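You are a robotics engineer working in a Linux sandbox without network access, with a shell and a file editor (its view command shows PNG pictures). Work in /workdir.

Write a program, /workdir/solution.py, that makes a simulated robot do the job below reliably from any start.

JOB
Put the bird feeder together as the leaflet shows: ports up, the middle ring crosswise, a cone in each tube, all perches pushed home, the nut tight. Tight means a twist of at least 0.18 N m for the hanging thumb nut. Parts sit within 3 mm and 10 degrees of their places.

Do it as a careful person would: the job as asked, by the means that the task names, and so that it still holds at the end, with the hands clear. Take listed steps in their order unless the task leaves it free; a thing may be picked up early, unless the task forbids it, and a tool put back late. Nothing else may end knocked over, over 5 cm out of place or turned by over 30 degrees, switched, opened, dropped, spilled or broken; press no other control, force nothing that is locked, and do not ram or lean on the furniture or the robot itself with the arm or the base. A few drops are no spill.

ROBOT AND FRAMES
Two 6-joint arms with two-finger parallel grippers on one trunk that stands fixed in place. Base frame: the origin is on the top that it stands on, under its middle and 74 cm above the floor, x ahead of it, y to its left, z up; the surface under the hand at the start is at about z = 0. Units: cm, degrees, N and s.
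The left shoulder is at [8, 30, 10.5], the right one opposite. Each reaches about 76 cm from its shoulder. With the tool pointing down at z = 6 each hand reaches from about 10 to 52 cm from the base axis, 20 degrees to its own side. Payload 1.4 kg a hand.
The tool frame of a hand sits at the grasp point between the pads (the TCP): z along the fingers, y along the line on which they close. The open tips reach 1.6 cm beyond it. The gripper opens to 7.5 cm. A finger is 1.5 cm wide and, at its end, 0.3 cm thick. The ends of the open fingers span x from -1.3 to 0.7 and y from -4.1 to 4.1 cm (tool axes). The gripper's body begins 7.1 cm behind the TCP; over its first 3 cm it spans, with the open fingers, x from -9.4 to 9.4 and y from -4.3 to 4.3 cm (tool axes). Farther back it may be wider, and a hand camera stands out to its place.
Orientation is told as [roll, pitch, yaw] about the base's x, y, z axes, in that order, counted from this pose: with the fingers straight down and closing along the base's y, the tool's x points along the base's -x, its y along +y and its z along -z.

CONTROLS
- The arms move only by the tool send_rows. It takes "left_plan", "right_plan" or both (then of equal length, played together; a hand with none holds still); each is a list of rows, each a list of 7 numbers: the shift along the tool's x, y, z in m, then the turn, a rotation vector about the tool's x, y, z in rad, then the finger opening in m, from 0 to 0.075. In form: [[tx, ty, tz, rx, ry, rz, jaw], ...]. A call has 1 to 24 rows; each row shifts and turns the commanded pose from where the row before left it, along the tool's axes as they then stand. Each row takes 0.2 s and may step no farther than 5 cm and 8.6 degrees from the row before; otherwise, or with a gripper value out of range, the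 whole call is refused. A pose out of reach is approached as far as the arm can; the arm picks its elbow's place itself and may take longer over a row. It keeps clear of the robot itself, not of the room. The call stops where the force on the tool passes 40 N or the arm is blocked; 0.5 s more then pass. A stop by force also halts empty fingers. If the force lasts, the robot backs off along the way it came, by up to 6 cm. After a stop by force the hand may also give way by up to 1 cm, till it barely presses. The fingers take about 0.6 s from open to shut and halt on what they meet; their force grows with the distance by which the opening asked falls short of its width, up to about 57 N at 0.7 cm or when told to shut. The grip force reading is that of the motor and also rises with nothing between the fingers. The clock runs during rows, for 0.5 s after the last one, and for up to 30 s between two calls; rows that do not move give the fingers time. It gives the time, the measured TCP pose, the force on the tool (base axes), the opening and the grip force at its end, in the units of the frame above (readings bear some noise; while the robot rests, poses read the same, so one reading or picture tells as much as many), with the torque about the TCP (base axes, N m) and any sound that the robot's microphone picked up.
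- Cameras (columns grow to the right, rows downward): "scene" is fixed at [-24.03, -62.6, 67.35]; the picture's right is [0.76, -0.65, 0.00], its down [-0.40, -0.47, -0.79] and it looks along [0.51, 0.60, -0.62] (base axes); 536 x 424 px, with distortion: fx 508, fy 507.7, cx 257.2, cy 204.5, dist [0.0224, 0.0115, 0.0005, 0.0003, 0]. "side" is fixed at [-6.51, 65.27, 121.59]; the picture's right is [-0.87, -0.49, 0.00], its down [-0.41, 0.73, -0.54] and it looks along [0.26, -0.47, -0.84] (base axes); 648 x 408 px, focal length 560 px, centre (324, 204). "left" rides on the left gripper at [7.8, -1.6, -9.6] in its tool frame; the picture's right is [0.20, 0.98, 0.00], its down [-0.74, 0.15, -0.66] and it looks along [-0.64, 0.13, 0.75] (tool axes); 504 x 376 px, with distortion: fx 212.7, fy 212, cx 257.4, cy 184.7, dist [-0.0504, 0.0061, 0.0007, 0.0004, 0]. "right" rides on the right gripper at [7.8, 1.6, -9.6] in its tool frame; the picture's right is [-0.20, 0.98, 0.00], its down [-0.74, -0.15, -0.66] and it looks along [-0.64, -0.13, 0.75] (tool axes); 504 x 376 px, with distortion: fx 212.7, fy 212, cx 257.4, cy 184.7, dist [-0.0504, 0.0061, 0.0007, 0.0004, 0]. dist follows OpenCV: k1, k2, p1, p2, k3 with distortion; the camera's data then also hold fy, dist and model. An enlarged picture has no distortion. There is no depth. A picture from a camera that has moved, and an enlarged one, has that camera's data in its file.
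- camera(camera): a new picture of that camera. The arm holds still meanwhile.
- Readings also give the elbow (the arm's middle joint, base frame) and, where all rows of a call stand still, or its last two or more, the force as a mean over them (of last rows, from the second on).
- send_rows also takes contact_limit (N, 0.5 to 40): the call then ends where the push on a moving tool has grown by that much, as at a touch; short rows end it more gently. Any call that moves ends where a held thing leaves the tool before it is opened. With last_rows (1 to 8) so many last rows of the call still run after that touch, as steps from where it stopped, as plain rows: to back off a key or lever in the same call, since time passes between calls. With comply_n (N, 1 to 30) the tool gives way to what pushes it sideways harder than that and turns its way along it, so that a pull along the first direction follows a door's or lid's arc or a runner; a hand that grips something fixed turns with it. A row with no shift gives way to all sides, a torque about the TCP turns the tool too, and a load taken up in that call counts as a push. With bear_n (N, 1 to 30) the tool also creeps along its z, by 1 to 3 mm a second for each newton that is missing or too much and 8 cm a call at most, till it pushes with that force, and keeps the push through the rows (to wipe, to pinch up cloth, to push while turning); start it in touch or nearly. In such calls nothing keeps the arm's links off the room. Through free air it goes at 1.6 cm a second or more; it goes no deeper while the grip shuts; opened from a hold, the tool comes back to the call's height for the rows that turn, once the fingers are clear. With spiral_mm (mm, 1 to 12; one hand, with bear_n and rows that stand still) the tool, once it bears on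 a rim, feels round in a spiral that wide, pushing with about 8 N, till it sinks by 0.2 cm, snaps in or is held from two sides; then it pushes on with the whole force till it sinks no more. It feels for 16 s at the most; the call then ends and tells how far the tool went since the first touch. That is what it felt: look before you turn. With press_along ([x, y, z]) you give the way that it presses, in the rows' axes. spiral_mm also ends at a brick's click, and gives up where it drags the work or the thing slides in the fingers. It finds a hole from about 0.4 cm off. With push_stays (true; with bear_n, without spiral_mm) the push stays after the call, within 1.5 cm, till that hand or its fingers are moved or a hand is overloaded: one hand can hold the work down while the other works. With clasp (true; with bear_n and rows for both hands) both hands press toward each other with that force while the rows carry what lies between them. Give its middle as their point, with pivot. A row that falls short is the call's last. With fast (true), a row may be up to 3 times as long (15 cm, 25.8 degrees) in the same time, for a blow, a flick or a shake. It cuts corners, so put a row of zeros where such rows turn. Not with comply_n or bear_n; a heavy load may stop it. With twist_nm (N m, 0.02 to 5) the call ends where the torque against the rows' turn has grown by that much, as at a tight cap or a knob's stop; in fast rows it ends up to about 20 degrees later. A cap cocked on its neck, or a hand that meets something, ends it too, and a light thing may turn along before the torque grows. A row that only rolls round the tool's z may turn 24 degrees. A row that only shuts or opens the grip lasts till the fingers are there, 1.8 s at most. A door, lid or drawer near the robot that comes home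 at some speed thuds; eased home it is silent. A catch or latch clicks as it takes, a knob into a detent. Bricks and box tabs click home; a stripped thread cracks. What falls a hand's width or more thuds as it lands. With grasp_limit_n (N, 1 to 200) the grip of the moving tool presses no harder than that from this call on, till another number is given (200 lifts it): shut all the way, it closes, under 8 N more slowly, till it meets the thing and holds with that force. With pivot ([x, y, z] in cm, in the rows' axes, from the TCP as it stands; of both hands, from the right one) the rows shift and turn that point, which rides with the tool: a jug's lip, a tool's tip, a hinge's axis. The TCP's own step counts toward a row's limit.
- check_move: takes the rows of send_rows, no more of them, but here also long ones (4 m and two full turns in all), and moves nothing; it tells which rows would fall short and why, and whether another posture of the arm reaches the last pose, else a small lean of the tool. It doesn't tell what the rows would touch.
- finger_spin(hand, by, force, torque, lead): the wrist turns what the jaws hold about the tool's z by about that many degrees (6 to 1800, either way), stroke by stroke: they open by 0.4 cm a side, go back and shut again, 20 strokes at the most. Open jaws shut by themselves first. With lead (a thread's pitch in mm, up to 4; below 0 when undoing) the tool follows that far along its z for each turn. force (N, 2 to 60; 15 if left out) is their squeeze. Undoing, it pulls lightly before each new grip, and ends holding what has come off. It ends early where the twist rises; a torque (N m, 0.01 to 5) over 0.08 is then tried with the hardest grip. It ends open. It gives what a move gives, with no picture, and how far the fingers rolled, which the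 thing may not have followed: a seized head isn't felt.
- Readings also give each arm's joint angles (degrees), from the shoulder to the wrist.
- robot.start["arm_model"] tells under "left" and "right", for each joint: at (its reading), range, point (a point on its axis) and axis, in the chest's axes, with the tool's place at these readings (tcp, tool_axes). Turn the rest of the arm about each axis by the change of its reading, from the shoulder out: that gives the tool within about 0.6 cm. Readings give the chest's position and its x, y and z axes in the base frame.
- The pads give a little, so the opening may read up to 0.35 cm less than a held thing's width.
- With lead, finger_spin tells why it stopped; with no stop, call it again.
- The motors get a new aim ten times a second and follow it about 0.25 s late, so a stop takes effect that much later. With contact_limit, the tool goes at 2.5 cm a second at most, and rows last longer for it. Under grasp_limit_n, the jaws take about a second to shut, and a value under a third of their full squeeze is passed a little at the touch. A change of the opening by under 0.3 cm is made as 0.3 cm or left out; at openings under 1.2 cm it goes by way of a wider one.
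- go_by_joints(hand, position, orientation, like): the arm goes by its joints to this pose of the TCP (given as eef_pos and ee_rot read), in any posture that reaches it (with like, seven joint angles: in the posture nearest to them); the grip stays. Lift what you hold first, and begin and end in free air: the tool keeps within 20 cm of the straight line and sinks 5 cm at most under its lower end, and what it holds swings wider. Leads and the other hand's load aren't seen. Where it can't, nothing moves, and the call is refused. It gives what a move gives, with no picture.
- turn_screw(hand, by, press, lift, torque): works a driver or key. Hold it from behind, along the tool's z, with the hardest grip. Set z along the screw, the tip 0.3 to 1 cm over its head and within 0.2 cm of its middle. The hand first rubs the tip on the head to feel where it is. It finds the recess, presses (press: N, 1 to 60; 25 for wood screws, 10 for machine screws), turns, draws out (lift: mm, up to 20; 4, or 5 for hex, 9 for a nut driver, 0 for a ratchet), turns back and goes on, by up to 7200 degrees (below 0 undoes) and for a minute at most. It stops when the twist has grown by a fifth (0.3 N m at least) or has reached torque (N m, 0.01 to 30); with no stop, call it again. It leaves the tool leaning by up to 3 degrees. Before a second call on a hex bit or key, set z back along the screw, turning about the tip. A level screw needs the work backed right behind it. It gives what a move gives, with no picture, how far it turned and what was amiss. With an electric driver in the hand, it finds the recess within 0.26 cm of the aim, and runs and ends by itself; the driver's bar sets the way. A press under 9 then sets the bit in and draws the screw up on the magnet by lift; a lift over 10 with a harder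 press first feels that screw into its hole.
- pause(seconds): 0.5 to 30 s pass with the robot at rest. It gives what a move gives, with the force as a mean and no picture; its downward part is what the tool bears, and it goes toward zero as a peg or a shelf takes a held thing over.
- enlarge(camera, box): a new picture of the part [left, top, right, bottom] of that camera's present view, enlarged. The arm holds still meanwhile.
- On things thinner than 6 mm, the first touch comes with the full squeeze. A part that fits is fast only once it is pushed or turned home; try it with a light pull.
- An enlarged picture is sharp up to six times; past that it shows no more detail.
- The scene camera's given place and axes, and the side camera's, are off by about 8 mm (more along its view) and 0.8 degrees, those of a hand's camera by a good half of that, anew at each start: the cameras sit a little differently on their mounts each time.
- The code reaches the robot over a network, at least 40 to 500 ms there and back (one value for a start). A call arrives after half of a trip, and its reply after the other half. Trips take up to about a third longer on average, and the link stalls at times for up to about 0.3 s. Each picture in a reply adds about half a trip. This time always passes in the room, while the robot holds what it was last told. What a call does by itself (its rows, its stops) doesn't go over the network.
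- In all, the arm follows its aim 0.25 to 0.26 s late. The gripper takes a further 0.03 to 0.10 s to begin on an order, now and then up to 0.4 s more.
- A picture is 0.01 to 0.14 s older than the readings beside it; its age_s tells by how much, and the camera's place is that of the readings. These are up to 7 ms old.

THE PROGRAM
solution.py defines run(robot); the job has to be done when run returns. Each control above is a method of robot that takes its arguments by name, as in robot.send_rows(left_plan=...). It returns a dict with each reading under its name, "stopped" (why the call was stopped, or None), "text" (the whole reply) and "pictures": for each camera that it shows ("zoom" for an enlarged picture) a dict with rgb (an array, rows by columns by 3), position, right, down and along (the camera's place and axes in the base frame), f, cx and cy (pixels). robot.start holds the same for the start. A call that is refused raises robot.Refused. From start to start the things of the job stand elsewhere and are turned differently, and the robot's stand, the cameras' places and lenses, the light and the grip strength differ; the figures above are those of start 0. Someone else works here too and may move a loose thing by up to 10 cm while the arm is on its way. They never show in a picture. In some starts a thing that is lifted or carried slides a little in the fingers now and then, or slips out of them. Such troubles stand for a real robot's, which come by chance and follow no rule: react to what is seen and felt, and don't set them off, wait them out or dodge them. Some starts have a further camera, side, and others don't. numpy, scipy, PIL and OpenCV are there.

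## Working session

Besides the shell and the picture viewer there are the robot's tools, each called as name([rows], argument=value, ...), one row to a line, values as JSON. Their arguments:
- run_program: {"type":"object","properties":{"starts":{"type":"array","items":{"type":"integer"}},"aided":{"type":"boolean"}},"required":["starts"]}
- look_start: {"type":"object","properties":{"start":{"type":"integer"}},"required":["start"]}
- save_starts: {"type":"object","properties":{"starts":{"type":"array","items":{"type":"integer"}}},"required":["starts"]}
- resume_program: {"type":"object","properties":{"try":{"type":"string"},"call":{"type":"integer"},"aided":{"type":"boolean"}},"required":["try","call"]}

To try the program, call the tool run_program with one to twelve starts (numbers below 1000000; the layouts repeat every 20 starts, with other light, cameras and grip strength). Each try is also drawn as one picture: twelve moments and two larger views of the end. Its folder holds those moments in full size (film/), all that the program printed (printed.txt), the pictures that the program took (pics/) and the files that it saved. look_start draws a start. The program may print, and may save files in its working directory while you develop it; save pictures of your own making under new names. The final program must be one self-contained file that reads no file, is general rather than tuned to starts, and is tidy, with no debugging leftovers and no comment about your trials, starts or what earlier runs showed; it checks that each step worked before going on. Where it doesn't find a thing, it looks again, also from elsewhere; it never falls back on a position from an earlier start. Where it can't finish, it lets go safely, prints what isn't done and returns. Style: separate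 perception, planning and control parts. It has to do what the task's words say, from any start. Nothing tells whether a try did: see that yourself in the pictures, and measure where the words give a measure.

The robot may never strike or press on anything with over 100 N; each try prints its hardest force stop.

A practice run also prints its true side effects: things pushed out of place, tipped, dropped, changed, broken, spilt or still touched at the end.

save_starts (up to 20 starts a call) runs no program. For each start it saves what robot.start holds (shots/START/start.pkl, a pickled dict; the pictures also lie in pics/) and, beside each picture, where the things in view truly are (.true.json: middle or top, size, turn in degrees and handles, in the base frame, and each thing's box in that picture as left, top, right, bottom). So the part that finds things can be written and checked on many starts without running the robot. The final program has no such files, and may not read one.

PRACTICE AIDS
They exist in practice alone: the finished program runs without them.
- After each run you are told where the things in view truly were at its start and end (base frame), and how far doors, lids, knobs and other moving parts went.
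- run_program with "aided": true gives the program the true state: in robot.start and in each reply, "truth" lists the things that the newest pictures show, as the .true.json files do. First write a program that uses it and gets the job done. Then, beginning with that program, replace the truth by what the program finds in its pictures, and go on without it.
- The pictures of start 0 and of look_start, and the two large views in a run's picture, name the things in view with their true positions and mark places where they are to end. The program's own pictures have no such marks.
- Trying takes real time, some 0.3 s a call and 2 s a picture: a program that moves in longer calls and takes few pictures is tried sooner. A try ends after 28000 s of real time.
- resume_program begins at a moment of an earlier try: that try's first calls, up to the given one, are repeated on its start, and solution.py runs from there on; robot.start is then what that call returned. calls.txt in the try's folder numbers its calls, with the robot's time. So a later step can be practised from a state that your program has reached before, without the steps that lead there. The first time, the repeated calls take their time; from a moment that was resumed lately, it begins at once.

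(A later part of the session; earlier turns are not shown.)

```bash
cd /workdir && cat src/40_find.py
```

```text
# ======================================================================================
# Perception: finding the things
# ======================================================================================

CELL = 0.25
TABLE = np.dstack([*np.mgrid[4:62:CELL, -76:76:CELL], np.zeros((232, 608))])
TEAL = (135, 0.07, 0.45), (212, 0.38, 1)
STANDING = doubt([0.5, 0.5, 0.15], [1, 1, 8])
RESTING = doubt([0.5, 0.5, 0.25], [0.3, 0.3, 6])
UPRIGHT = doubt([0.5, 0.5, 0.25], 0.3)
TUMBLED = doubt(0.5, 8)
IN_HAND = doubt([0.3, 0.1, 0.3], [3, 6, 5])
PITCHES = (0, -3, 3, -6, 6, -9, 9, -13, 13)


def coloured(view, colour):
    """1 for each pixel of that colour, else 0."""
    return np.float32(cv2.inRange(view.hsv, *map(np.float32, colour)) > 0)


def striped(view, colour):
    """The same for narrow stripes alone that are paler than their ground, as a perch is on the wooden table."""
    red = cv2.blur(np.log1p(np.float32(view.rgb[..., 0])), (3, 3))
    return coloured(view, colour) * (cv2.morphologyEx(red, cv2.MORPH_TOPHAT, np.ones((11, 11))) > 0.2)


def colour_map(views, colour, height, marked=coloured):
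    """For each cell of the table, the share of the views that show the colour at that height."""
    cells, votes, weights = TABLE + height * Z, 0, 0
    for view in views:
        pixels, rays = view.project(cells), view.eye - cells
        weight = read_pixels(view.free, pixels) * (-rays @ view.pose[:3, 2] > 1)
        weight *= np.maximum(rays[..., 2], 0) / norm(rays, axis=2) ** 3 * view.focal[0] ** 2
        votes, weights = votes + weight * read_pixels(marked(view, colour), pixels), weights + weight
    return np.float32(votes / (weights + 2))


def spot_dish(views):
    """Roughly where the base stands, by its wide green dish; None if no view shows it."""
    window = round(1.4 * DISH_RADIUS / CELL)
    share = cv2.blur(colour_map(views, BASE.colour, 1.2), (window, window))
    share[(TABLE[..., 0] < 12) | (TABLE[..., 0] > 52) | (np.abs(TABLE[..., 1]) > 45)] = 0
    print("dish", share.max())  # DEV
    return TABLE.reshape(-1, 3)[share.argmax()] if share.max() > 0.45 else None


def find_trays(views):
    """The corners of each tray, anticlockwise."""
    teal = np.uint8(colour_map(views, TEAL, TRAY_RIM - 0.2) > 0.5)
    teal = cv2.morphologyEx(teal, cv2.MORPH_CLOSE, np.ones((3, 3)))
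    trays = []
    for outline in cv2.findContours(teal.T.copy(), cv2.RETR_EXTERNAL, cv2.CHAIN_APPROX_SIMPLE)[0]:
        if cv2.contourArea(outline) * CELL ** 2 > 300:
            middle, sides, angle = cv2.minAreaRect(np.float32(TABLE[0, 0, :2] + CELL * outline))
            sides = np.clip(TRAY_SIDES[np.argsort(sides)], np.subtract(sides, 1), sides)
            trays.append(cv2.boxPoints((middle, tuple(sides), angle)).astype(float))
    return trays


def colour_spots(kind, rest, views):
    """Places where something of the kind's colour and size lies in that way, the likeliest first."""
    marked = striped if rest is PERCH.rests[-1] else coloured
    share = colour_map(views, kind.colour, TRAY_FLOOR + transform(rest, kind.middle)[2], marked)
    wider = round((2 * kind.radius + 1.5) / CELL)
    share = cv2.morphologyEx(share, cv2.MORPH_TOPHAT, np.ones((wider, wider)))
    share = cv2.GaussianBlur(share, (0, 0), 0.5 * kind.span / CELL)
    peaks = (share == cv2.dilate(share, np.ones((9, 9)))) & (share > 0.25 * kind.radius / kind.span)
    peaks &= TABLE[..., 0] > 9          # nothing can be grasped nearer to the robot
    return TABLE[peaks][np.argsort(-share[peaks])]


def best_views(views, point, count):
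    """The views that show the point in most detail."""
    showing = [view for view in views if unhidden(point[None], view, view.blinds)[0]]
    return sorted(showing, key=lambda view: norm(point - view.eye) / view.focal[0])[:count]


def ways_to_lie(kind, rests, spot):
    return [shift(spot) @ turn(Z, yaw) @ rest for rest in rests
            for yaw in range(0, kind.period if rest[2, 2] == 1 else 180 if kind in (PERCH, TUBE) else 360, 10)]


def match_near(kind, rests, spot, views, radius):
    """How well the views show such a part lying within radius of the spot, and its pose."""
    step = np.clip(kind.radius / 6, 0.2, 0.3)
    return best_match(kind.shape, ways_to_lie(kind, rests, spot), views, lattice(X, Y, radius, step), 0.6 * step)


def match_tumbled(spot, views, radius):
    """The same for a ring that may be turned any way: first by its round body, then with its sockets."""
    body = RING.shape.only(norm(RING.shape.marks[:, :2], axis=1) < RING.radius + 0.02)
    offsets = np.concatenate([lattice(X, Y, radius, 0.33) + height * Z for height in (0, 0.45)])
    matches = [best_match(body, [shift(spot) @ RING.grounded(turn(Z, yaw) @ turn(X, lean))], views, offsets, 0.2)
               for lean in range(0, 91, 15) for yaw in np.arange(0, 360, 15 / np.sin(np.radians(lean + 1)))]
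    poses = [pose @ over @ turn(Z, spin) for _, pose in sorted(matches, key=lambda match: -match[0])[:3]
             for over in (np.eye(4), RING_FLIP) for spin in range(0, 180, 10)]
    return best_match(RING.shape, poses, views, cube(0.3, 0.15), 0.15)


def find_ring(spot, views):
    """A guess, from close views, at the way in which a ring lies near the spot."""
    _, pose = match_tumbled(spot, views, 3.5)
    guesses = [Guess(RING.shape, pose @ over @ turn(Z, spin), TUMBLED)
               for over in (np.eye(4), RING_FLIP) for spin in (-5, 0, 5)]
    for guess, reach in itertools.product(guesses, (0.2, 0.1)):
        fit([guess], views, reach)
    for g in guesses: print("   ring", transform(g.pose, RING.middle), g.pose[:3, 2], g.pose[:3, 0], "%.2f" % g.support)  # DEV
    return max(guesses, key=lambda guess: guess.support + 0.015 * guess.pose[2, 2])


def loop_score(pose, views):
    """How well the views show the wire loop on a nut in that pose."""
    whole = NUT.shape.joined(LOOP)
    loop = whole.only(whole.marks[:, 2] > NUT.height + 0.5)
    return best_match(loop, [pose @ turn(Z, roll) for roll in range(0, 180, 10)], views, cube(0.1, 0.1), 0.05)[0]


def find_loose_nut(spot, views):
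    """A guess, from close views, at the way in which the nut lies near the spot."""
    matches = [best_match(NUT.shape, [pose], views, slab(1.8, 0.15), 0.1) for pose in ways_to_lie(NUT, NUT.rests, spot)]
    guesses = [Guess(NUT.shape, pose, RESTING) for _, pose in sorted(matches, key=lambda match: -match[0])[:8]]
    for guess in guesses:
        fit([guess], views)
    best = max(guesses, key=lambda guess: guess.support)
    flipped = Guess(NUT.shape, best.pose @ shift(2 * Z) @ turn(X, 180), RESTING)
    fit([flipped], views)
    print("   resting", [(round(heading(g.pose[:3, 2])) if abs(g.pose[2, 2]) < 0.9 else "up", round(float(g.support), 2), round(float(loop_score(g.pose, views)), 2)) for g in (best, flipped)])  # DEV
    return max(best, flipped, key=lambda guess: guess.support + loop_score(guess.pose, views))


def tint(kind, pose, views):
    """The share of such a part's surface that has its colour in the views."""
    points, shares = transform(pose, kind.shape.sample(300)), [np.zeros(1)]
    for view in views:
        pixels = view.project(points[unhidden(points, view, [*view.blinds, (kind.shape, pose)])])
        if len(pixels):
            shares.append(read_pixels(coloured(view, kind.colour), pixels[None])[0])
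    return np.concatenate(shares).mean()


def seek(kind, anyhow, views, scene):
    """Guesses at the lost parts of the kind, the best first: at those that lie as usual, or anyhow."""
    count, tumbled = scene.lost[kind], anyhow and kind is RING
    rests = kind.rests if anyhow or kind is NUT else kind.rests[:1]
    if kind is TUBE:
        spots, radius = TABLE[::24, ::24].reshape(-1, 3), 3.2
    else:
        spots, radius = colour_spots(kind, rests[-1], views)[:count + 12], np.clip(0.85 * kind.radius, 1, 2.4)
    if kind in (TUBE, PERCH):
        spots = spots[scene.inside_trays(spots) > (-20 if anyhow else -1)]
    matcher = match_tumbled if tumbled else partial(match_near, kind, rests)
    matches = [matcher(spot, best_views(views, spot + Z, 4), radius)
               for spot in spots + scene.level(spots)[:, None] * Z if scene.vacant(spot + Z, -radius)]
    found = []
    for _, pose in sorted(matches, key=lambda match: -match[0]):
        middle = transform(pose, kind.middle)
        apart = all(norm(transform(other.pose, kind.middle) - middle) > 1.5 * kind.radius for other in found)
        if len(found) < count + 2 and apart and scene.vacant(middle, 0.25 + 0.35 * kind.radius):
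            found.append(Guess(kind.shape, pose, TUMBLED if tumbled else STANDING))
            fit(found[-1:], best_views(views, middle, 5))
    tints = {guess: tint(kind, guess.pose, best_views(views, guess.pose[:3, 3] + Z, 5)) for guess in found}
    found.sort(key=lambda guess: -guess.support - 0.5 * tints[guess])
    print("  seek", kind.name, " ".join("%.2f/%.2f(%.1f %.1f %.2f)" % (g.support, tints[g], *transform(g.pose, kind.middle)) for g in found))  # DEV
    unusual = {guess: abs(guess.pose[2, 2] - rests[0][2, 2]) > 0.5 and not tumbled for guess in found}
    return [guess for guess in found if guess.support > kind.proof + 0.1 * unusual[guess] and tints[guess] > 0.2][:count]


def has_perch(pose, side, views):
    """Whether the views show a perch in that socket of a ring in that pose."""
    poses = [pose @ turn(Z, yaw) @ socket_pose(side, SOCKET_DEPTH) for yaw in range(-8, 9, 2)]
    score, place = best_match(PERCH_STUB, poses, views, cube(0.2, 0.1), 0.07)
    print("   perch?", round(score, 2), round(tint(PERCH, place, views), 2))  # DEV
    return score > 0.3 and score + tint(PERCH, place, views) > 0.5


def identify(kind, pose, views):
    """The part that was found in that pose: for a ring, with the perches that it has."""
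    if kind is not RING:
        return Part(kind, pose)
    sides = [side for side in (180, 0) if has_perch(pose, side, best_views(views, pose[:3, 3] + Z, 5))]
    return Part(RINGS[len(sides)], pose @ turn(Z, 180 * (sides == [0])))


def find_leaflet(spots):
    """Points all over the upright board that most of the high spots lie on; None without one."""
    spots = spots[(spots[:, 2] > 3) & (spots[:, 2] < 35) & (spots[:, 0] > 35) & (spots[:, 0] < 75)]
    chance, best = np.random.default_rng(0), spots[:0]
    for _ in range(300 * (len(spots) > 60)):
        a, b, c = chance.choice(spots, 3, replace=False)
        normal = unit(np.cross(b - a, c - a))
        if abs(normal[0]) > 0.6:
            best = max(best, spots[np.abs((spots - a) @ normal) < 0.7], key=len)
    if len(best) < 60:
        return None
    normal = np.linalg.svd(best - best.mean(0), full_matrices=False)[2][2]
    across = unit(np.cross(Z, normal))
    up = np.cross(normal, across)
    foot = best.mean(0) - up * best.mean(0)[2] / up[2]
    left, right = np.percentile((best - foot) @ across, [2, 98])
    print("leaflet", len(spots), len(best), foot, up, left, right)  # DEV
    return np.array([foot + a * across + b * up
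                     for a in np.arange(left - 6, right + 7, 1.5) for b in np.arange(0, 36, 1.5)])


def find_base(views, lean):
    """The pose of the base, free to lean by about so many degrees."""
    spot = spot_dish(views)
    if spot is not None:
        views = list(dict.fromkeys(best_views(views, spot + Z, 5) + best_views(views, spot + 22 * Z, 4)))
        guess = Guess(BASE.shape, match_near(BASE, BASE.rests, spot, views, 2)[1], doubt(1, [lean, lean, 8]))
        fit([guess], views, 0.4)
        print("  base", guess.pose[:3, 3], round(guess.support, 2))  # DEV
        if guess.support > BASE.proof:
            return guess.pose
    raise Trouble("the hands' views don't show the base")


def table_tilt(scene):
    """The change of frame that brings the parts, as they were seen, to lie on the level table."""
    middles = np.array([part.middle for part in scene.parts])
    rise = [part.middle[2] - transform(scene.rested(part.kind, part.pose), part.kind.middle)[2]
            for part in scene.parts]
    rows = np.c_[middles[:, :2], np.ones(len(rise))]
    slope = np.linalg.solve(rows.T @ rows + np.diag([10, 10, 0]), rows.T @ rise)
    print("level", np.degrees(slope[:2]), slope[2].round(2), rise - rows @ slope)  # DEV
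    return nudged(np.eye(4), np.array([0, 0, -slope[2], -slope[1], slope[0], 0]))


def spins(part, angles):
    """The part's pose, and the same turned about the vertical by these angles where that shows."""
    angles = angles if part.kind.period > 1 or abs(part.place[2, 2]) < 0.9 else ()
    return [shift(part.middle) @ turn(Z, angle) @ shift(-part.middle) @ part.place for angle in (0, *angles)]


def find_lying(part, views):
    """A guess at a part that lies about where it was seen before."""
    _, pose = best_match(part.kind.shape, spins(part, (-10, -5, 5, 10)), views, slab(1.5, 0.12), 0.08, 0.1)
    guess = Guess(part.kind.shape, pose, RESTING)
    fit([guess], views, 0.1)
    print("   lying", part.kind.name, difference(guess.pose, part.place) / doubt(1, 1), "%.2f/%.2f" % (guess.support, tint(part.kind, guess.pose, views)))  # DEV
    return guess


def find_stack(base, views, radius=1.5, angle=0):
    """A guess at the base with what is on it, shifted and turned by so much at most."""
    shape = base.kind.shape
    guess = Guess(shape, best_match(shape, [base.place], views, slab(radius, 0.14), 0.09, 0.1)[1], UPRIGHT)
    fit([guess], views, 0.12)
    if base.kind is not BASE:
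        perches = shape.only((norm(shape.marks[:, :2], axis=1) > 3) & (np.abs(shape.marks[:, 2] - 9) < 7))
        poses = [guess.pose @ turn(Z, yaw) for yaw in sorted(range(-angle, angle + 1), key=abs)]
        guess.pose = best_match(perches, poses, views, lattice(X, Y, 0.1, 0.1), 0.08, 0.15)[1]
        fit([guess], views, 0.08)
    print("   stack", difference(guess.pose, base.place) / doubt(1, 1), "%.2f" % guess.support)  # DEV
    return guess


def pitched(part, pitch):
    """The pose of a held part if it has turned by that angle between the fingers."""
    pivot = part.carrier.place @ shift(FINGER_TIPS)
    return pivot @ turn(Y, pitch) @ inverse(pivot) @ part.place


def held_matches(part, view):
    """(score, pose) for each pitch that a part may have taken in the fingers, by its own hand's view."""
    tool, matches = part.carrier.place, []
    offsets = lattice(tool[:3, 0], tool[:3, 2], 1.0, 0.1)
    for pitch in PITCHES:
        poses = [pitched(part, pitch) @ turn(Z, spin) for spin in ((0, -4, 4, -8, 8) if part.kind.period > 1 else (0,))]
        score, pose = best_match(part.kind.shape, poses, [view], offsets, 0.07, 0.25)
        matches.append((score * (1 - 0.04 * abs(pitch) ** 0.5), pose))
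    return sorted(matches, key=lambda match: -match[0])


def find_held(part, view):
    guess = Guess(part.kind.shape, held_matches(part, view)[0][1], IN_HAND, part.carrier.place[:3, :3])
    fit([guess], [view], 0.1)
    print("   held", part.kind.name, difference(inverse(part.carrier.place) @ guess.pose, part.pose) / doubt(1, 1), "%.2f/%.2f" % (guess.support, tint(part.kind, guess.pose, [view])), part.carrier.width)  # DEV
    return guess


def sight_axes(point, view):
    """Three axes, of which the first runs along the line of sight to the point."""
    return np.linalg.svd((point - view.eye)[None])[2].T


def relate(part, target, own_view, other_view, skew=None, loose=True, height=0.0):
    """Sees a held part and its target, near that height on it, in the views of the two hands.

    The two arms' reckonings differ by a small skew, which may be known from the look before; the target
    is told in that of the part's arm. A loose part may have slid in the fingers.
    Returns the guesses at both, and the skew.
    """
    shape, offsets = part.kind.shape, cube(1.2, 0.12)
    if target.carrier:
        rough = fine = target.kind.shape
        target_pose = held_matches(target, other_view)[0][1]
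    else:
        rough, fine = (target.kind.shape.focused(height, spread) for spread in (3, 1))
        across = unit(np.cross(Z, target.middle - other_view.eye))
        _, target_pose = best_match(rough, [target.place], [other_view], lattice(across, Z / 4, 1.2, 0.1), 0.07, 0.4)
    agreement, options = scan(rough, target_pose, [own_view], -offsets, 0.07, [(shape, part.place)]), []
    agreement -= 0.1 * np.sum(offsets ** 2, 1) if skew is None else 0.5 * np.sum((offsets - skew) ** 2, 1)
    for score, pose in held_matches(part, own_view) if loose else [(0, part.place)]:
        scores = score + agreement + scan(shape, pose, [other_view], offsets, 0.07)
        options.append((scores.max(), offsets[scores.argmax()], pose))
    _, offset, pose = max(options, key=lambda option: option[0])
    other_view.move(shift(-offset))
    guesses = [Guess(shape, pose, doubt([0.2, 0.04, 0.04], [0.5, 1.3, 1.3]) * (1 if loose else 0.3),
                     sight_axes(pose[:3, 3], own_view)),
               Guess(fine, shift(-offset) @ target_pose, doubt(0.3, 1 if target.carrier else 0.4))]
    fit(guesses, [own_view, other_view], 0.08, [SURE, doubt(0.3, 0.4)])
    print("      relate", offset, round(_, 2), np.array([g.support for g in guesses]), difference(guesses[0].pose, part.place) / doubt(1, 1))  # DEV
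    return *guesses, offset


def perch_depth(ring, side, view):
    """How deep a perch is in the ring's socket, by a view from its side; 0 if none is to be seen."""
    whole, poses = ring.kind.shape, [pitched(ring, pitch) for pitch in PITCHES]
    guess = Guess(whole, best_match(whole, poses, [view], cube(1, 0.14), 0.08, 0.1)[1], doubt(0.3, 2))
    fit([guess], [view], 0.1)
    mouth = guess.pose @ socket_pose(side, 0)
    sight = unit(transform(inverse(mouth), view.eye) * (1, 1, 0))
    leans = [mouth @ turn(sight, lean) @ shift(-SOCKET_DEPTH * Z) for lean in np.arange(-7, 7.1, 0.5)]
    asides = np.outer(np.arange(-0.15, 0.16, 0.03), mouth[:3, :3] @ np.cross(sight, Z))
    score, home = best_match(PERCH_STUB, leans, [view], asides, 0.05)
    outs = np.arange(-0.3, 1.3, 0.04)
    ends = sum(scan(shape, home, [view], np.outer(outs, home[:3, 2]), 0.045) for shape in (PERCH_END, PERCH_FLANKS))
    print("   depth", round(guess.support, 2), round(score, 2), round(SOCKET_DEPTH - outs[ends.argmax()], 2))  # DEV
    return SOCKET_DEPTH - outs[ends.argmax()] if score > 0.33 else 0


def find_threaded(part, base, views):
    """A guess at a part that may be anywhere on the rod above its present pose."""
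    for view in views:
        view.move(base.place @ inverse(find_stack(base, [view]).pose))
    rise = np.arange(-0.3, ROD_TOP - part.place[2, 3], 0.15)
    offsets = (lattice(X, Y, 0.3, 0.15) + rise[:, None, None] * Z).reshape(-1, 3)
    leans = [shift(part.middle) @ turn(direction(azimuth), lean) @ shift(-part.middle) @ part.place
             for azimuth in range(0, 360, 45) for lean in (7, 15)]
    _, pose = best_match(part.kind.shape, spins(part, (-5, 5)) + leans, views, offsets, 0.08, 0.25)
    guesses = [Guess(part.kind.shape, pose, doubt(0.2, 3)), Guess(base.kind.shape, base.place, SURE)]
    fit(guesses, views, 0.1, [doubt(0.2, 0.3)] * len(views))
    e = inverse(part.place) @ guesses[0].pose; print("   seated", e[:3, 3], np.degrees(e[:2, 2]), round(heading(e[:3, 0])), np.array([g.support for g in guesses]))  # DEV
    return guesses[0]


def is_seated(kind, error):
    """Whether a part that is seen that far off its seat is in its place."""
    return (norm(transform(error, kind.middle)[:2]) < 0.42 and error[2, 3] < kind.rise
            and angle_between(error[:3, 2], Z) < (5 if kind in (TUBE, ROOF) else 8)
            and abs(wrapped(heading(error[:3, 0]), kind.period)) < 30)


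def find_screwed_nut(spot, base, views):
    """A guess at the nut on the rod's thread near the spot, and how high it stands over its seat."""
    nut = Guess(NUT.shape, best_match(NUT.shape, [shift(spot)], views, cube(1.2, 0.12), 0.07, 0.1)[1], doubt(0.3, 2))
    top = base.kind.shape.only(np.abs(base.kind.shape.marks[:, 2] - NUT_SEAT + 2) < 2.4)
    foot = make_pose(base.place[:3, :3], nut.pose[:3, 3] - (NUT_SEAT + 0.3) * Z)
    stack = Guess(top, best_match(top, [foot], views, cube(0.9, 0.1) * (0.3, 0.3, 1), 0.07)[1], doubt(0.3, 0.5))
    fit([nut, stack], views, 0.1)
    gap = (inverse(stack.pose) @ nut.pose)[2, 3] - NUT_SEAT
    print("   nut", nut.pose[:3, 3], np.degrees(nut.pose[:2, 2]), round(nut.support, 2), round(stack.support, 2), "gap %.2f" % gap)  # DEV
    return nut, gap


def match_base(base, view, radius, step):
    return best_match(base.kind.shape, [base.place], [view], lattice(X, Y, radius, step), 0.15)


def base_shift(base, view):
    """Where the view shows the base, if that is plainly not where it was; else None."""
    (near, _), (far, pose) = match_base(base, view, 2, 0.25), match_base(base, view, 12, 0.3)
    DEV.notes.append(("shift", DEV.calls, view.hand, near, far, pose[:3, 3] - base.place[:3, 3]))  # DEV
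    return pose if far > 1.3 * near + 0.05 else None
```

```bash
cd /workdir && cat src/17_parts.py; cat dev/at.py
```

```text
# ======================================================================================
# The parts of the kit and the hand
# ======================================================================================

SOCKET_HEIGHT, SOCKET_MOUTH, SOCKET_DEPTH = 0.93, 4.3, 1.45
PERCH_LENGTH = 6.4
PERCH_HOME = SOCKET_DEPTH - 0.17        # a perch that is seen this deep is home
PERCH_CLEAR = 5                         # one that is this far out is quite free of the fit
PERCH_PUSH = 25                         # N
ROD_TOP, ROD_SHOULDER, BOSS_TOP, DISH_RADIUS = 24.7, 20.93, 2.0, 7.08
NUT_START, NUT_SEAT = 23.85, 23.2      # where the thread takes the nut, and where it ends up
RECESS = 0.6                            # how deep a tube sits in a ring
TRAY_FLOOR, TRAY_RIM = 0.4, 1.0
TRAY_SIDES = np.array([26.6, 31.6])     # between the middles of its rims
OPEN = 7.5


@dataclass(eq=False)
class Kind:
    """A sort of part. Its frame has z along its axis and the origin in the middle of its foot."""
    name: str
    shape: Shape
    colour: tuple                       # least and most (hue, saturation, value)
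    proof: float                        # the share of its edges that has to show for it to be there
    width: float = 0.0                  # where the fingers take it
    grip: float = 0.0                   # height of the finger tips over its foot
    bite: float = 0.0                   # how far they reach past its axis
    squeeze: float = 25                 # N
    tilts: tuple = (57.5,)              # of the hand that brings it down the rod
    bore: float = 0.0                   # height over its foot at which its hole begins
    press: float = 1.5                  # N with which it is set on its seat
    rise: float = 0.2                   # how high over its seat it may stand when it is let go
    period: int = 1                     # turned by so many degrees about its axis, it looks the same
    rests: tuple = (np.eye(4),)         # the ways in which it may lie on a level, the usual one first

    @property
    def height(self):
        return self.shape.faces[..., 2].max()

    @property
    def radius(self):
        return self.shape.faces[..., 1].max()

    @property
    def middle(self):
        return self.height / 2 * Z

    @property
    def span(self):
        return max(self.radius, self.height / 2)

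    @cached_property
    def points(self):
        return np.r_[self.shape.sample(int(2 * self.shape.areas.sum())), self.shape.marks[::12]]

    def grounded(self, turned):
        """Its pose when it is turned so and touches a level, with its middle over the origin."""
        x, y, _ = transform(turned, self.middle)
        return shift((-x, -y, -transform(turned, self.points)[:, 2].min())) @ turned

    def joined(self, other, pose, **changes):
        """What it becomes with another part fitted in that pose."""
        return replace(self, shape=self.shape.joined(other.shape, pose), **changes)


def ring_shape():
    ring = Shape(lathe([(2.64, 0), (2.85, 0), (2.85, 3), (2.64, 3), (2.64, 2.4), (2.2, 2.4),
                        (2.2, 0.6), (2.64, 0.6), (2.64, 0)]),
                 square_bar([(0.44, 0.6), (0.79, 0.6), (0.79, 2.4), (0.44, 2.4), (0.44, 0.6)]))
    side = Shape(square_bar([(0.67, 2.7), (0.67, 4.27), (0, 4.27)]) - SOCKET_HEIGHT * X, spacing=0.06)
    side = side.joined(Shape(lathe([(0.42, 4.28), (0, 4.28)], 20) - SOCKET_HEIGHT * X,
                             lathe([(1, 2.92), (0, 2.92)], 20) * [0.47, 0.77, 1] - 2.27 * X))
    return ring.joined(side, turn(Y, 90)).joined(side, turn(Z, 180) @ turn(Y, 90))


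def socket_pose(side, depth):
    """A perch that is so deep in a ring's socket (side 0 or 180), in the ring's frame."""
    return turn(Z, side) @ shift((SOCKET_MOUTH - depth, 0, SOCKET_HEIGHT)) @ turn(Y, 90)


def on_side(length, height, lean=90):
    """The pose of a part that lies on its side with its middle so high over the origin."""
    return shift(height * Z) @ turn(Y, lean) @ shift(-length / 2 * Z)


GREEN = (115, 0.26, 0.05), (179, 1, 0.62)
BASE = Kind("base", Shape(
    lathe([(0, 0), (6.5, 0), (DISH_RADIUS, 1.6), (6.77, 1.6), (6.27, 0.4), (2.84, 0.4),
           (2.84, BOSS_TOP), (2.5, BOSS_TOP), (2.5, 2.47), (0, 2.47)], 40),
    square_bar([(0.38, 2.47), (0.38, ROD_SHOULDER), (0.2, 21.72)]), spacing=0.2).joined(Shape(
        lathe([(0.29, 21.3), (0.29, 24.56), (0.18, ROD_TOP), (0, ROD_TOP)], 16), spacing=0.07)),
    GREEN, 0.3, period=90)
PERCH = Kind("perch", Shape(lathe([(0, 0), (0.29, 0), (0.4, 0.11), (0.4, PERCH_LENGTH - 0.11),
                                   (0.29, PERCH_LENGTH), (0, PERCH_LENGTH)], 16)),
             ((20, 0.1, 0.48), (70, 0.6, 1)), 0.45, width=0.8, squeeze=200,
             rests=(on_side(PERCH_LENGTH, 1.6), on_side(PERCH_LENGTH, 0.4)))
PERCH_END = Shape(lathe([(0.4, PERCH_LENGTH - 0.4), (0.4, PERCH_LENGTH - 0.11), (0.29, PERCH_LENGTH),
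                         (0, PERCH_LENGTH)], 16), spacing=0.04)
PERCH_FLANKS = PERCH.shape.only(np.abs(PERCH.shape.marks[:, 2] - PERCH_LENGTH + 0.8) < 0.65)
PERCH_STUB = PERCH.shape.only(PERCH.shape.marks[:, 2] > SOCKET_DEPTH + 0.2)
RING = Kind("ring", ring_shape(), ((80, 0.2, 0.05), GREEN[1]), 0.33, width=5.7, grip=1.95,
            bore=RECESS, press=12, period=180)
HALF_RING = RING.joined(PERCH, socket_pose(180, SOCKET_DEPTH), period=360)
FULL_RING = HALF_RING.joined(PERCH, socket_pose(0, SOCKET_DEPTH), period=180)
RINGS = (RING, HALF_RING, FULL_RING)    # with no perch, with one, with both
RING_FLIP = shift(RING.height * Z) @ turn(X, 180)
CONE = Kind("cone", Shape(lathe([(0.61, 0), (1.5, 0), (1.5, 0.22), (0.94, 1.1), (0.94, 2.6),
                                 (0.61, 2.6), (0.61, 0)])),
            ((42, 0.44, 0.45), (68, 1, 1)), 0.45, width=1.9, grip=1.85, squeeze=20,
            rests=(np.eye(4), on_side(2.6, 1.22, 103)))
TUBE = Kind("tube", Shape(lathe([(2.22, 0), (2.49, 0), (2.49, 3.8), (2.22, 3.8), (2.22, 0)])),
            ((0, 0, 0), (360, 1, 1)), 0.29, width=5.0, grip=2.5, squeeze=15, tilts=(60,), rise=0.47,
            rests=(np.eye(4), on_side(3.8, 2.5)))
ROOF = Kind("roof", Shape(lathe([(0.6, RECESS), (2.64, RECESS), (2.64, 0), (6.26, 0), (6.26, 0.2), (1.2, 2),
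                                 (1.2, 3.6), (0.6, 3.6), (0.6, RECESS)], 40), spacing=0.3),
            ((3, 0.38, 0.2), (27, 1, 1)), 0.45, width=2.4, grip=2.3, squeeze=30, tilts=(40, 47, 54),
            bore=RECESS, press=14, rise=0.47)
WASHER = Kind("washer", Shape(lathe([(0.35, 0), (1.08, 0), (1.1, 0.02), (1.1, 0.78), (1.08, 0.8), (0.35, 0.8),
                                     (0.35, 0)], 24), spacing=0.1),
              ((0, 0, 0), (360, 0.4, 0.33)), 0.45, width=2.15, grip=0.15, squeeze=12, tilts=(38, 45), rise=0.6)
NUT = Kind("nut", Shape(lathe([(0.33, 0), (0.72, 0), (0.72, 0.4), (1.3, 0.4), (1.3, 1.6),
                               (0.33, 1.6), (0.33, 0)]), spacing=0.15),
           ((35, 0.41, 0.15), (85, 1, 1)), 0.35, width=2.7, grip=0.35, bite=0.45, tilts=(45, 60, 70, 80),
           rise=0.4, rests=(np.eye(4), on_side(1.6, 1.31)))
LOOP = Shape(loft([[((0.88 + 0.13 * np.cos(b)) * np.cos(a), 0.13 * np.sin(b), 2.17 + (1.08 + 0.13 * np.cos(b)) * np.sin(a))
                    for b in np.radians(range(0, 360, 36))] for a in np.radians(range(-20, 201, 20))]))

# All loose parts, the plainest to see first.
KIT = [ROOF] + 3 * [RING] + 3 * [CONE] + 6 * [PERCH] + [NUT, WASHER] + 3 * [TUBE]

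# The leaflet: what goes on the rod, the height of its foot there, and how it is turned.
LEAFLET = [step for tier in range(3) for step in ((FULL_RING, 2.0 + 5.6 * tier, 90 * tier),
                                                  (CONE, 4.4 + 5.6 * tier, 0),
                                                  (TUBE, 4.4 + 5.6 * tier, 0))]
LEAFLET += [(ROOF, 18.8, 0), (WASHER, 22.4, 0), (NUT, NUT_START, 0)]


def pieces_of(kind):
    """The parts of the kit that such a thing is made of."""
    return [RING] + RINGS.index(kind) * [PERCH] if kind in RINGS else [kind]


@dataclass(eq=False)
class Part:
    kind: Kind
    pose: np.ndarray                    # in the room, or in the hand that carries it
    carrier: object = None
    origin: np.ndarray = None           # where it was last picked up,
    taken_by: np.ndarray = None         # and where the hand was then

    @property
    def place(self):
        return self.pose if self.carrier is None else self.carrier.place @ self.pose

    @place.setter
    def place(self, place):
        self.pose = place if self.carrier is None else inverse(self.carrier.place) @ place

    @property
    def middle(self):
        return transform(self.place, self.kind.middle)

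    @property
    def points(self):
        return transform(self.place, self.kind.points)

    @property
    def tumbled(self):
        """Whether it is a loose ring that doesn't stand on its foot."""
        return self.kind in RINGS and self.carrier is None and self.pose[2, 2] < 0.985

    @property
    def rest(self):
        """The way in which it lay when it was picked up."""
        return min(self.kind.rests, key=lambda rest: abs(rest[2, 2] - self.origin[2, 2]))

    def reset_in_hand(self):
        """Takes it to sit as it was grasped, midway between the fingers."""
        pose = inverse(self.taken_by) @ self.origin
        self.pose = shift(-transform(pose, self.kind.middle)[1] * Y) @ pose

    def surroundings(self, margin):
        """Points that lie about so far round its body."""
        points = self.kind.points - self.kind.middle
        points = points[norm(points[:, :2], axis=1) < self.kind.radius + 2]
        return transform(self.place, self.kind.middle + points + margin * unit(points))


class Scene:
    """What is known of the room."""

    def __init__(self, arms, base):
        self.arms, self.base = arms, base
        self.parts = [base]
        self.mounted = []               # the parts on the rod, with their seats in the base's frame
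        self.unchecked = None           # one more, that has been left there and not been looked at yet
        self.rise = 0.0                 # how high the top tube stands over its seat, with all that is on it
        self.forks = []                 # the poses of the pairs of forks in which perches lie or lay
        self.trays = []                 # the corners of each, anticlockwise
        self.leaflet = None             # points on its board, once that is found
        self.fixtures = None            # points on all that stands about and is no part

    @property
    def lost(self):
        """How many parts of each kind there are whose places aren't known."""
        return Counter(KIT) - Counter(piece for part in self.mounted + self.parts for piece in pieces_of(part.kind))

    def lose(self, part):
        self.parts = [other for other in self.parts if other is not part]

    def pile(self, kind, seat, rise):
        """Notes a part on the rod, which is seen so high over its seat. The base's shape takes it in."""
        self.mounted, self.unchecked, stack = self.mounted + [Part(kind, seat)], None, BASE
        self.rise = self.rise if kind is NUT else np.clip(rise, 0, 0.33)
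        top_ring = max(part.pose[2, 3] for part in self.mounted if part.kind is FULL_RING)
        for part in self.mounted:
            raised = part.kind in (TUBE, ROOF, WASHER) and part.pose[2, 3] > top_ring
            stack = stack.joined(part.kind, shift(raised * self.rise * Z) @ part.pose, period=180)
        self.base.kind = stack

    def held_by(self, arm):
        return next((part for part in self.parts if part.carrier is arm), None)

    def inside_trays(self, points):
        """How far each point is inside a tray's outline."""
        depth = np.full(len(points), -99.0)
        for corners in self.trays:
            inward = unit(np.roll(corners, -1, 0) - corners)[:, ::-1] * [-1, 1]
            depth = np.maximum(depth, (points[:, :2] @ inward.T - np.sum(corners * inward, 1)).min(1))
        return depth

    def level(self, points):
        """How high the ground is under each point; the base's dish has a floor like a tray's."""
        in_dish = np.abs(norm(points[:, :2] - self.base.pose[:2, 3], axis=1) - 4.7) < 1.8
        return TRAY_FLOOR * (in_dish | (self.inside_trays(points) > 0))

    def under(self, point):
        """The spot of the table or tray under the point."""
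        return np.r_[point[:2], self.level(point[None])]

    def rested(self, kind, pose):
        """The nearest pose in which such a part lies still."""
        if Part(kind, pose).tumbled:
            return pose
        middle, nudges = transform(pose, kind.middle), lattice(X, Y, 0.8, 0.1)
        on_rim = np.abs(self.inside_trays(middle + nudges)) < kind.radius + 0.2
        middle += nudges[np.argmin(norm(nudges, axis=1) + on_rim)]
        spot, options = self.under(middle), []
        for rest in kind.rests:
            along = 0 if abs(rest[2, 2]) > 0.99 else 2
            options.append(shift(spot) @ turn(Z, heading(pose[:3, along]) - heading(rest[:3, along])) @ rest)
        return min(options, key=lambda option: norm(option[:3, 2:] - pose[:3, 2:]))

    def note_fixtures(self):
        """Gathers points on the leaflet, on the trays' rims and on the perches' forks."""
        rims = [np.linspace((*a, TRAY_RIM - 0.1), (*b, TRAY_RIM - 0.1), 130)
                for corners in self.trays for a, b in zip(corners, np.roll(corners, 1, 0))]
        filled = [shift(part.middle) @ turn(Z, heading(part.place[:3, 2]))
                  for part in self.parts if part.kind is PERCH and part.middle[2] > 1.5]
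        self.forks = filled + [old for old in self.forks if all(norm((old - new)[:3, 3]) > 2 for new in filled)]
        prongs = list(itertools.product((-2.6, -2.2, 2.2, 2.6), (-0.65, 0.65), (-0.9, -0.1)))
        self.fixtures = np.concatenate([self.leaflet] + rims + [transform(pose, prongs) for pose in self.forks])

    def vacant(self, point, room):
        """Whether the point is that far from all known parts, and neither on a tray's rim nor under the leaflet."""
        for part in self.parts:
            x, y, z = transform(inverse(part.place), point) - part.kind.middle
            outside = max(np.hypot(x, y) - part.kind.radius, abs(z) - part.kind.height / 2)
            distances = norm(part.points - point, axis=1)[part.points[:, 2] > 0.55]
            if (outside < room and part is not self.base) or np.any(distances < room + 0.5):
                return False
        return (abs(self.inside_trays(point[None])[0]) > 0.4
                and norm((self.leaflet - point)[:, :2], axis=1).min() > room + 1.5)


FINGER = blocks([(-9.5, 0.6, 0.53, 2.39, -6.15), (-9.5, 0.6, 0.45, 2.39, -5.0),
                 (-5.25, 0.6, 0.33, 1.66, -3.15), (-3.15, 0.58, 0.18, 0.8, -1.0),
                 (-0.68, 0.56, 0.0, 0.34, 1.58)])
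FINGERS = {1: Shape(FINGER, spacing=0.15), -1: Shape(FINGER[:, ::-1] * [1, -1, 1], spacing=0.15)}
FINGER_TIPS = 1.3 * Z
FINGER_GREY = 64
PALM_EDGE = np.array([-9.4, 0, -6.2])
PALM = Shape(blocks([(-4.4, -4.4, 0, 0, -20), (-7.3, -1.5, -2.9, 2.9, -20), (-9.4, 0.7, -4.3, 4.3, -9),
                     (-9.4, 0.7, -4.3, 4.3, -6.2), (-4.4, -4.4, 0, 0, -6.2)]))


def hand_shapes(tool, opening):
    """The (shape, pose) that make up a hand."""
    return [(finger, tool @ shift(side * opening / 2 * Y)) for side, finger in FINGERS.items()] + [
        (PALM, tool)]

"at.py cols size RUN:call[-call] ...: the last fit made at each of these calls"
from offline import *
size=int(sys.argv[2]); ims=[];lab=[]; C={}
for spec in sys.argv[3:]:
    run,calls=spec.split(':'); run=run.replace('_','_start')
    if run not in C: C={run:load_run(run)}
    L=C[run]
    for c in calls.split(','):
        a,b=map(int,(c+'-'+c).split('-')[:2])
        for r in {r['call']:r for r in L['fits'] if a<=r['call']<=b}.values():
            for i,_,px,su in r['views']:
                if i is not None: v=L['views'][i]; ims.append(overlay(v,px,su,scale=size/v.rgb.shape[1])); lab.append(f"{run[9:]} c{v.call} {v.h[0]} "+' '.join('%.2f'%x for x in r['support']))
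print(len(ims)); sheet(ims[:24],int(sys.argv[1]),labels=lab)
```

```bash
cd /workdir/dev && python3 at.py 3 420 036_125:2938,3505,2093
```

```text
6
```

View /workdir/dev/m.png

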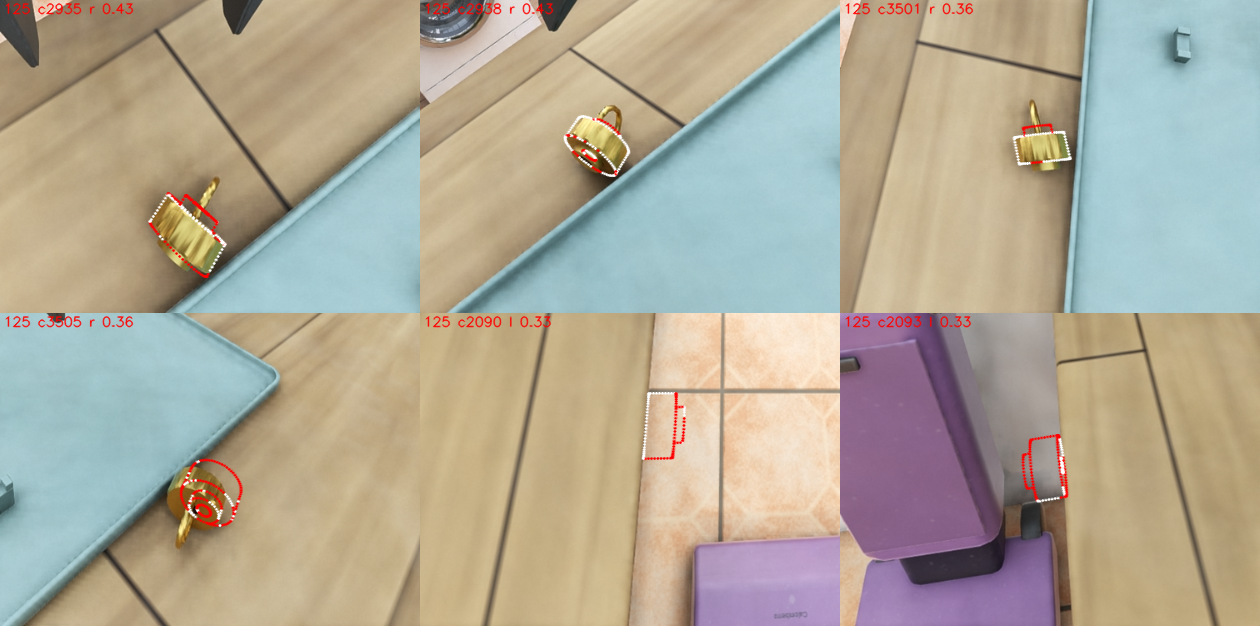

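```bash
cd /workdir && head -40 runs/036_start125/dev.txt | cut -c1-220; grep -H "calib\|rms" runs/036_*/dev.txt | cut -c1-200; cat src/30_fit.py
```

```text
dish 0.9019845
   align scene 0.42 [-1.5  -0.25  0.  ]
   align side 0.65 [1. 0. 0.]
cal 219 0.039 [0.14 0.05 0.08 0.06 0.1  0.09] 
   [-0.69  0.3   0.23 -0.8  -0.49  1.59] [-0.02 -0.14  0.13] [-0.09  0.04 -0.01] [ 0.71  0.51 -0.74] 
   [ 1.22  0.86  0.53 -5.55  0.15  2.12] [-0.38 -0.3   1.03] [ 0.24 -0.12  0.04] [-0.71 -0.51  0.74]
dish 0.8821921
  base [26.42 -3.23 -0.26] 0.34
leaflet 3039 2729 [51.66 -6.18  0.  ] [0.51 0.01 0.86] -14.852837479943807 18.51603105243216
  seek roof 0.68/0.88(39.3 -27.8 1.00)
  seek ring 0.63/0.95(20.1 35.1 1.70) 0.58/0.94(30.1 35.2 1.83) 0.57/0.92(40.2 35.3 1.78)
   perch? 0.03 0.0
   perch? 0.04 0.35
   perch? 0.04 0.0
   perch? 0.02 0.36
   perch? 0.03 0.0
   perch? 0.0 0.38
  seek cone 0.70/0.58(40.3 17.6 1.33) 0.70/0.57(20.3 17.4 1.21) 0.69/0.57(30.3 17.5 1.26) 0.34/0.23(35.6 -49.3 1.38) 0.12/0.09(35.8 72.8 1.27)
  seek perch 0.75/0.64(28.0 -40.1 1.23) 0.68/0.63(27.6 -27.1 1.46) 0.67/0.52(22.7 -27.0 1.65) 0.64/0.56(17.9 -26.9 2.05) 0.56/0.56(23.2 -40.3 1.54) 0.50/0.47(18.4 -40.4 1.72)
  seek nut 0.32/0.13(34.7 -48.0 1.48) 0.15/0.13(36.7 62.3 1.21) 0.18/0.00(35.7 71.8 1.29)
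  seek washer 0.51/0.59(36.2 -42.7 0.28) 0.29/0.41(27.0 -70.6 0.45) 0.23/0.05(38.7 -57.2 0.24)
  seek tube 0.48/1.00(20.2 24.8 1.99) 0.46/1.00(30.3 25.0 2.05) 0.42/1.00(40.2 25.1 2.15) 0.20/1.00(16.7 16.6 1.79) 0.16/1.00(23.4 11.8 2.01)
  seek nut 0.32/0.13(34.7 -48.0 1.48) 0.15/0.13(36.7 62.3 1.21) 0.18/0.00(35.7 71.8 1.29)
level [-0.66  0.12] 0.04 [ 0.27 -0.72 -0.09  0.16  0.23  0.01 -0.34 -0.17  0.8  -0.2  -0.07  0.28 -0.15 -0.02 -0.05 -0.17  0.01  0.22]
   lost ['nut']
   align scene 0.17 [-1.75  0.5   0.  ]
   align side 0.69 [-1.75  0.5   0.  ]
== call 156 step1 t=166 real 514
   climb lookout [0.7  0.7  0.69 0.7 ] [ -4.  -2.  -5. -16.  44.   7.  14.  32.]
   climb lookout [0.7  0.7  0.7  0.67] [ 1. -7. -2. 23. 66. 10. 23. 31.]
   climb lookout [0.7  0.7  0.7  0.69] [ -4.  -4.  -7. -11.  42.  -2.  18.  30.]
   climb lookout [0.7 0.7 0.7 0.7] [ 1. -4. -5. 43. 32.  6. 27. 28.]
   stack [ 0.62  0.56 -0.25  0.38 -0.66  0.02] 0.51
   yaw [26.9  -2.64 -0.25] 0.51 [(-58, 0.47), (-3, 0.67), (-2, 0.67), (-2, 0.66), (-1, 0.67), (1, 0.65)]
== call 184 step2 t=232 real 604
   fetch left 0.89
   lying ring [-0.1  -0.03  0.18  0.22 -0.15  0.17] 0.63/0.94
   held ring [-0.14 -0.01 -0.01  0.78 -0.78 -0.23] 0.65/0.90 5.67
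   fetch right 0.28
   lying perch [-0.6   0.69 -0.7  -0.06 -0.04 -0.08] 0.76/0.72

# ======================================================================================
# Perception: fitting shapes to the edges in pictures
# ======================================================================================

@dataclass(eq=False)
class Guess:
    """Where a shape is thought to be. Its doubt counts along the given axes."""
    shape: Shape
    pose: np.ndarray
    doubt: np.ndarray
    axes: np.ndarray = field(default_factory=lambda: np.eye(3))
    support: float = 0.0                # the share of its edges that the pictures show


def unhidden(points, view, blinds):
    """Which points are in the picture with none of the (shape, pose) in front of them."""
    seen = view.shows(view.project(points), 2) & ((points - view.eye) @ view.pose[:3, 2] > 1)
    for shape, pose in blinds:
        back = inverse(pose)
        seen[seen] = ~shape.hides(transform(back, points[seen]), transform(back, view.eye))
    return seen


def visible_marks(shape, pose, view, others=(), most=220):
    marks = shape.outline(transform(inverse(pose), view.eye))
    marks = marks[view.shows(view.project(transform(pose, shape.marks[marks])))][:3 * most]
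    blinds = [*view.blinds, *others, (shape, pose)]
    return marks[unhidden(transform(pose, shape.marks[marks]), view, blinds)][:most]


def project_marks(shape, pose, marks, view):
    """Their places, their pixels, the edges' normals there, and the pixels along these per cm."""
    points, tangents = transform(pose, shape.marks[marks]), shape.tangents[marks] @ pose[:3, :3].T
    pixels = view.project(points)
    normals = unit(view.project(points + 0.01 * tangents) - pixels)[:, ::-1] * [1, -1]
    across = unit(np.cross(points - view.eye, tangents))
    gain = np.sum((view.project(points + 0.01 * across) - pixels) * normals, 1) / 0.01
    return points, pixels, normals, across * gain[:, None]


def read_pixels(image, pixels):
    return cv2.remap(image, pixels.astype(np.float32), None, cv2.INTER_LINEAR)


def edge_strength(edges, pixels, normals):
    """For rows of pixels, each row with one normal: how strong an edge runs across it."""
    doubled = np.c_[normals[:, 0] ** 2 - normals[:, 1] ** 2, 2 * normals[:, 0] * normals[:, 1]]
    return np.einsum("nkd,nd->nk", read_pixels(edges, pixels), doubled)


def nearest_edges(view, pixels, normals, reach):
    """How many pixels along each normal the likeliest edge lies, and how sure that is."""
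    span = np.ceil(min(2.5 * reach.max(), 40)) + 1
    steps = np.arange(-span, span + 1)
    across = pixels[:, None] + steps[:, None] * normals[:, None]
    along = normals[:, None, ::-1] * [1, -1]
    line = sum(edge_strength(view.edges, across + k * along, normals) for k in (-2.5, 0, 2.5)) / 2
    before, here, after = line[:, :-2], line[:, 1:-1], line[:, 2:]
    peak = (here >= before) & (here > after) & (here > view.grain)
    offsets = steps[1:-1] + (after - before) / np.where(peak, 4 * here - 2 * before - 2 * after, 1e9)
    sureness = np.where(peak, 1 - view.grain / np.maximum(here, view.grain), 0)
    sureness *= np.exp(-0.5 * (offsets / reach[:, None]) ** 2)
    best = np.arange(len(pixels)), sureness.argmax(1)
    return offsets[best], sureness[best]


def fit(guesses, views, reach=0.15, view_doubts=None):
    """Moves the guesses till their edges lie on those in the views, from about reach cm off."""
    bodies = [*guesses, *views]
    starts = [body.pose for body in bodies]
    axes = [np.kron(np.eye(2), guess.axes) for guess in guesses] + [np.eye(6)] * len(views)
    view_doubts = view_doubts or [VIEW_DOUBT if len(views) > 1 else SURE] * len(views)
    stiffness = np.concatenate([guess.doubt for guess in guesses] + view_doubts) ** -2
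    steps = np.zeros((len(bodies), 6))
    pairs = list(itertools.product(enumerate(guesses), enumerate(views, len(guesses))))
    for lap, slack in enumerate(np.r_[np.geomspace(reach, 0.02, 9), 0.02, 0.02, 0.02]):
        if lap % 6 == 0:
            marks = [visible_marks(guess.shape, guess.pose, view,
                                   [(other.shape, other.pose) for other in guesses if other is not guess])
                     for (_, guess), (_, view) in pairs]
        curvature, slope = np.diag(stiffness), -stiffness * steps.ravel()
        found, sought = np.zeros((2, len(guesses)))
        for ((i, guess), (j, view)), chosen in zip(pairs, marks):
            if len(chosen) < 3:
                continue
            points, pixels, normals, gains = project_marks(guess.shape, guess.pose, chosen, view)
            spread = np.hypot(slack * norm(gains, axis=1), 0.9)
            offsets, sureness = nearest_edges(view, pixels, normals, spread)
            rows = np.zeros((len(chosen), *steps.shape))
            rows[:, i] = np.c_[gains, np.cross(points - guess.pose[:3, 3], gains)] @ axes[i]
            rows[:, j] = -np.c_[gains, np.cross(points - view.eye, gains)]
            rows = rows.reshape(len(chosen), -1)
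            weighted = rows.T * sureness / spread ** 2 * min(1, 60 / len(chosen))
            curvature, slope = curvature + weighted @ rows, slope + weighted @ offsets
            found[i], sought[i] = found[i] + sureness.sum(), sought[i] + len(chosen)
        steps += np.linalg.solve(curvature, slope).reshape(steps.shape)
        for body, start, frame, step in zip(bodies, starts, axes, steps):
            body.pose = nudged(start, frame @ step)
    for guess, share in zip(guesses, found / np.maximum(sought, 20)):
        guess.support = share
    DEV.fit(guesses, views, marks)  # DEV
    for view, start in zip(views, starts[len(guesses):]):
        view.pose = start


def scan(shape, pose, views, offsets, blur, others=()):
    """How well the shape's edges meet those in the views when it is shifted by each offset."""
    total, count = np.zeros(len(offsets)), 0
    for view in views:
        marks = visible_marks(shape, pose, view, others, 100)
        if len(marks) > 2:
            points, _, normals, gains = project_marks(shape, pose, marks, view)
            ridges = view.ridges(blur * np.median(norm(gains, axis=1)))
            strength = edge_strength(ridges, view.project(points[:, None] + offsets), normals)
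            total, count = total + np.sum(np.maximum(strength, 0) ** 2, 0), count + len(marks)
    return total / max(count, 20)


def lattice(first, second, radius, step):
    """Offsets on a square grid along two directions."""
    ticks = np.arange(-int(radius / step), int(radius / step) + 1) * step
    return (ticks[:, None, None] * first + ticks[:, None] * second).reshape(-1, 3)


def slab(radius, step):
    """Offsets on three level grids, close over each other."""
    return np.concatenate([lattice(X, Y, radius, step) + height * Z for height in (-0.24, 0, 0.24)])


def cube(radius, step):
    ticks = np.arange(-round(radius / step), round(radius / step) + 1) * step
    return np.array(list(itertools.product(ticks, repeat=3)))


def best_match(shape, poses, views, offsets, blur, loyalty=0.0):
    """The score and the pose that the views bear out best, of the poses shifted by the offsets.

    With loyalty, the first pose as it stands wins unless another is better by that share.
    """
    matches, lengths = [], norm(offsets, axis=1)
    for pose in poses:
        strangeness = np.maximum(np.sqrt(lengths / max(lengths.max(), 0.1)), 0.4 * bool(matches))
        scores = scan(shape, pose, views, offsets, blur) * (1 - loyalty * strangeness)
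        matches.append((scores.max(), shift(offsets[scores.argmax()]) @ pose))
    return max(matches, key=lambda match: match[0])
```

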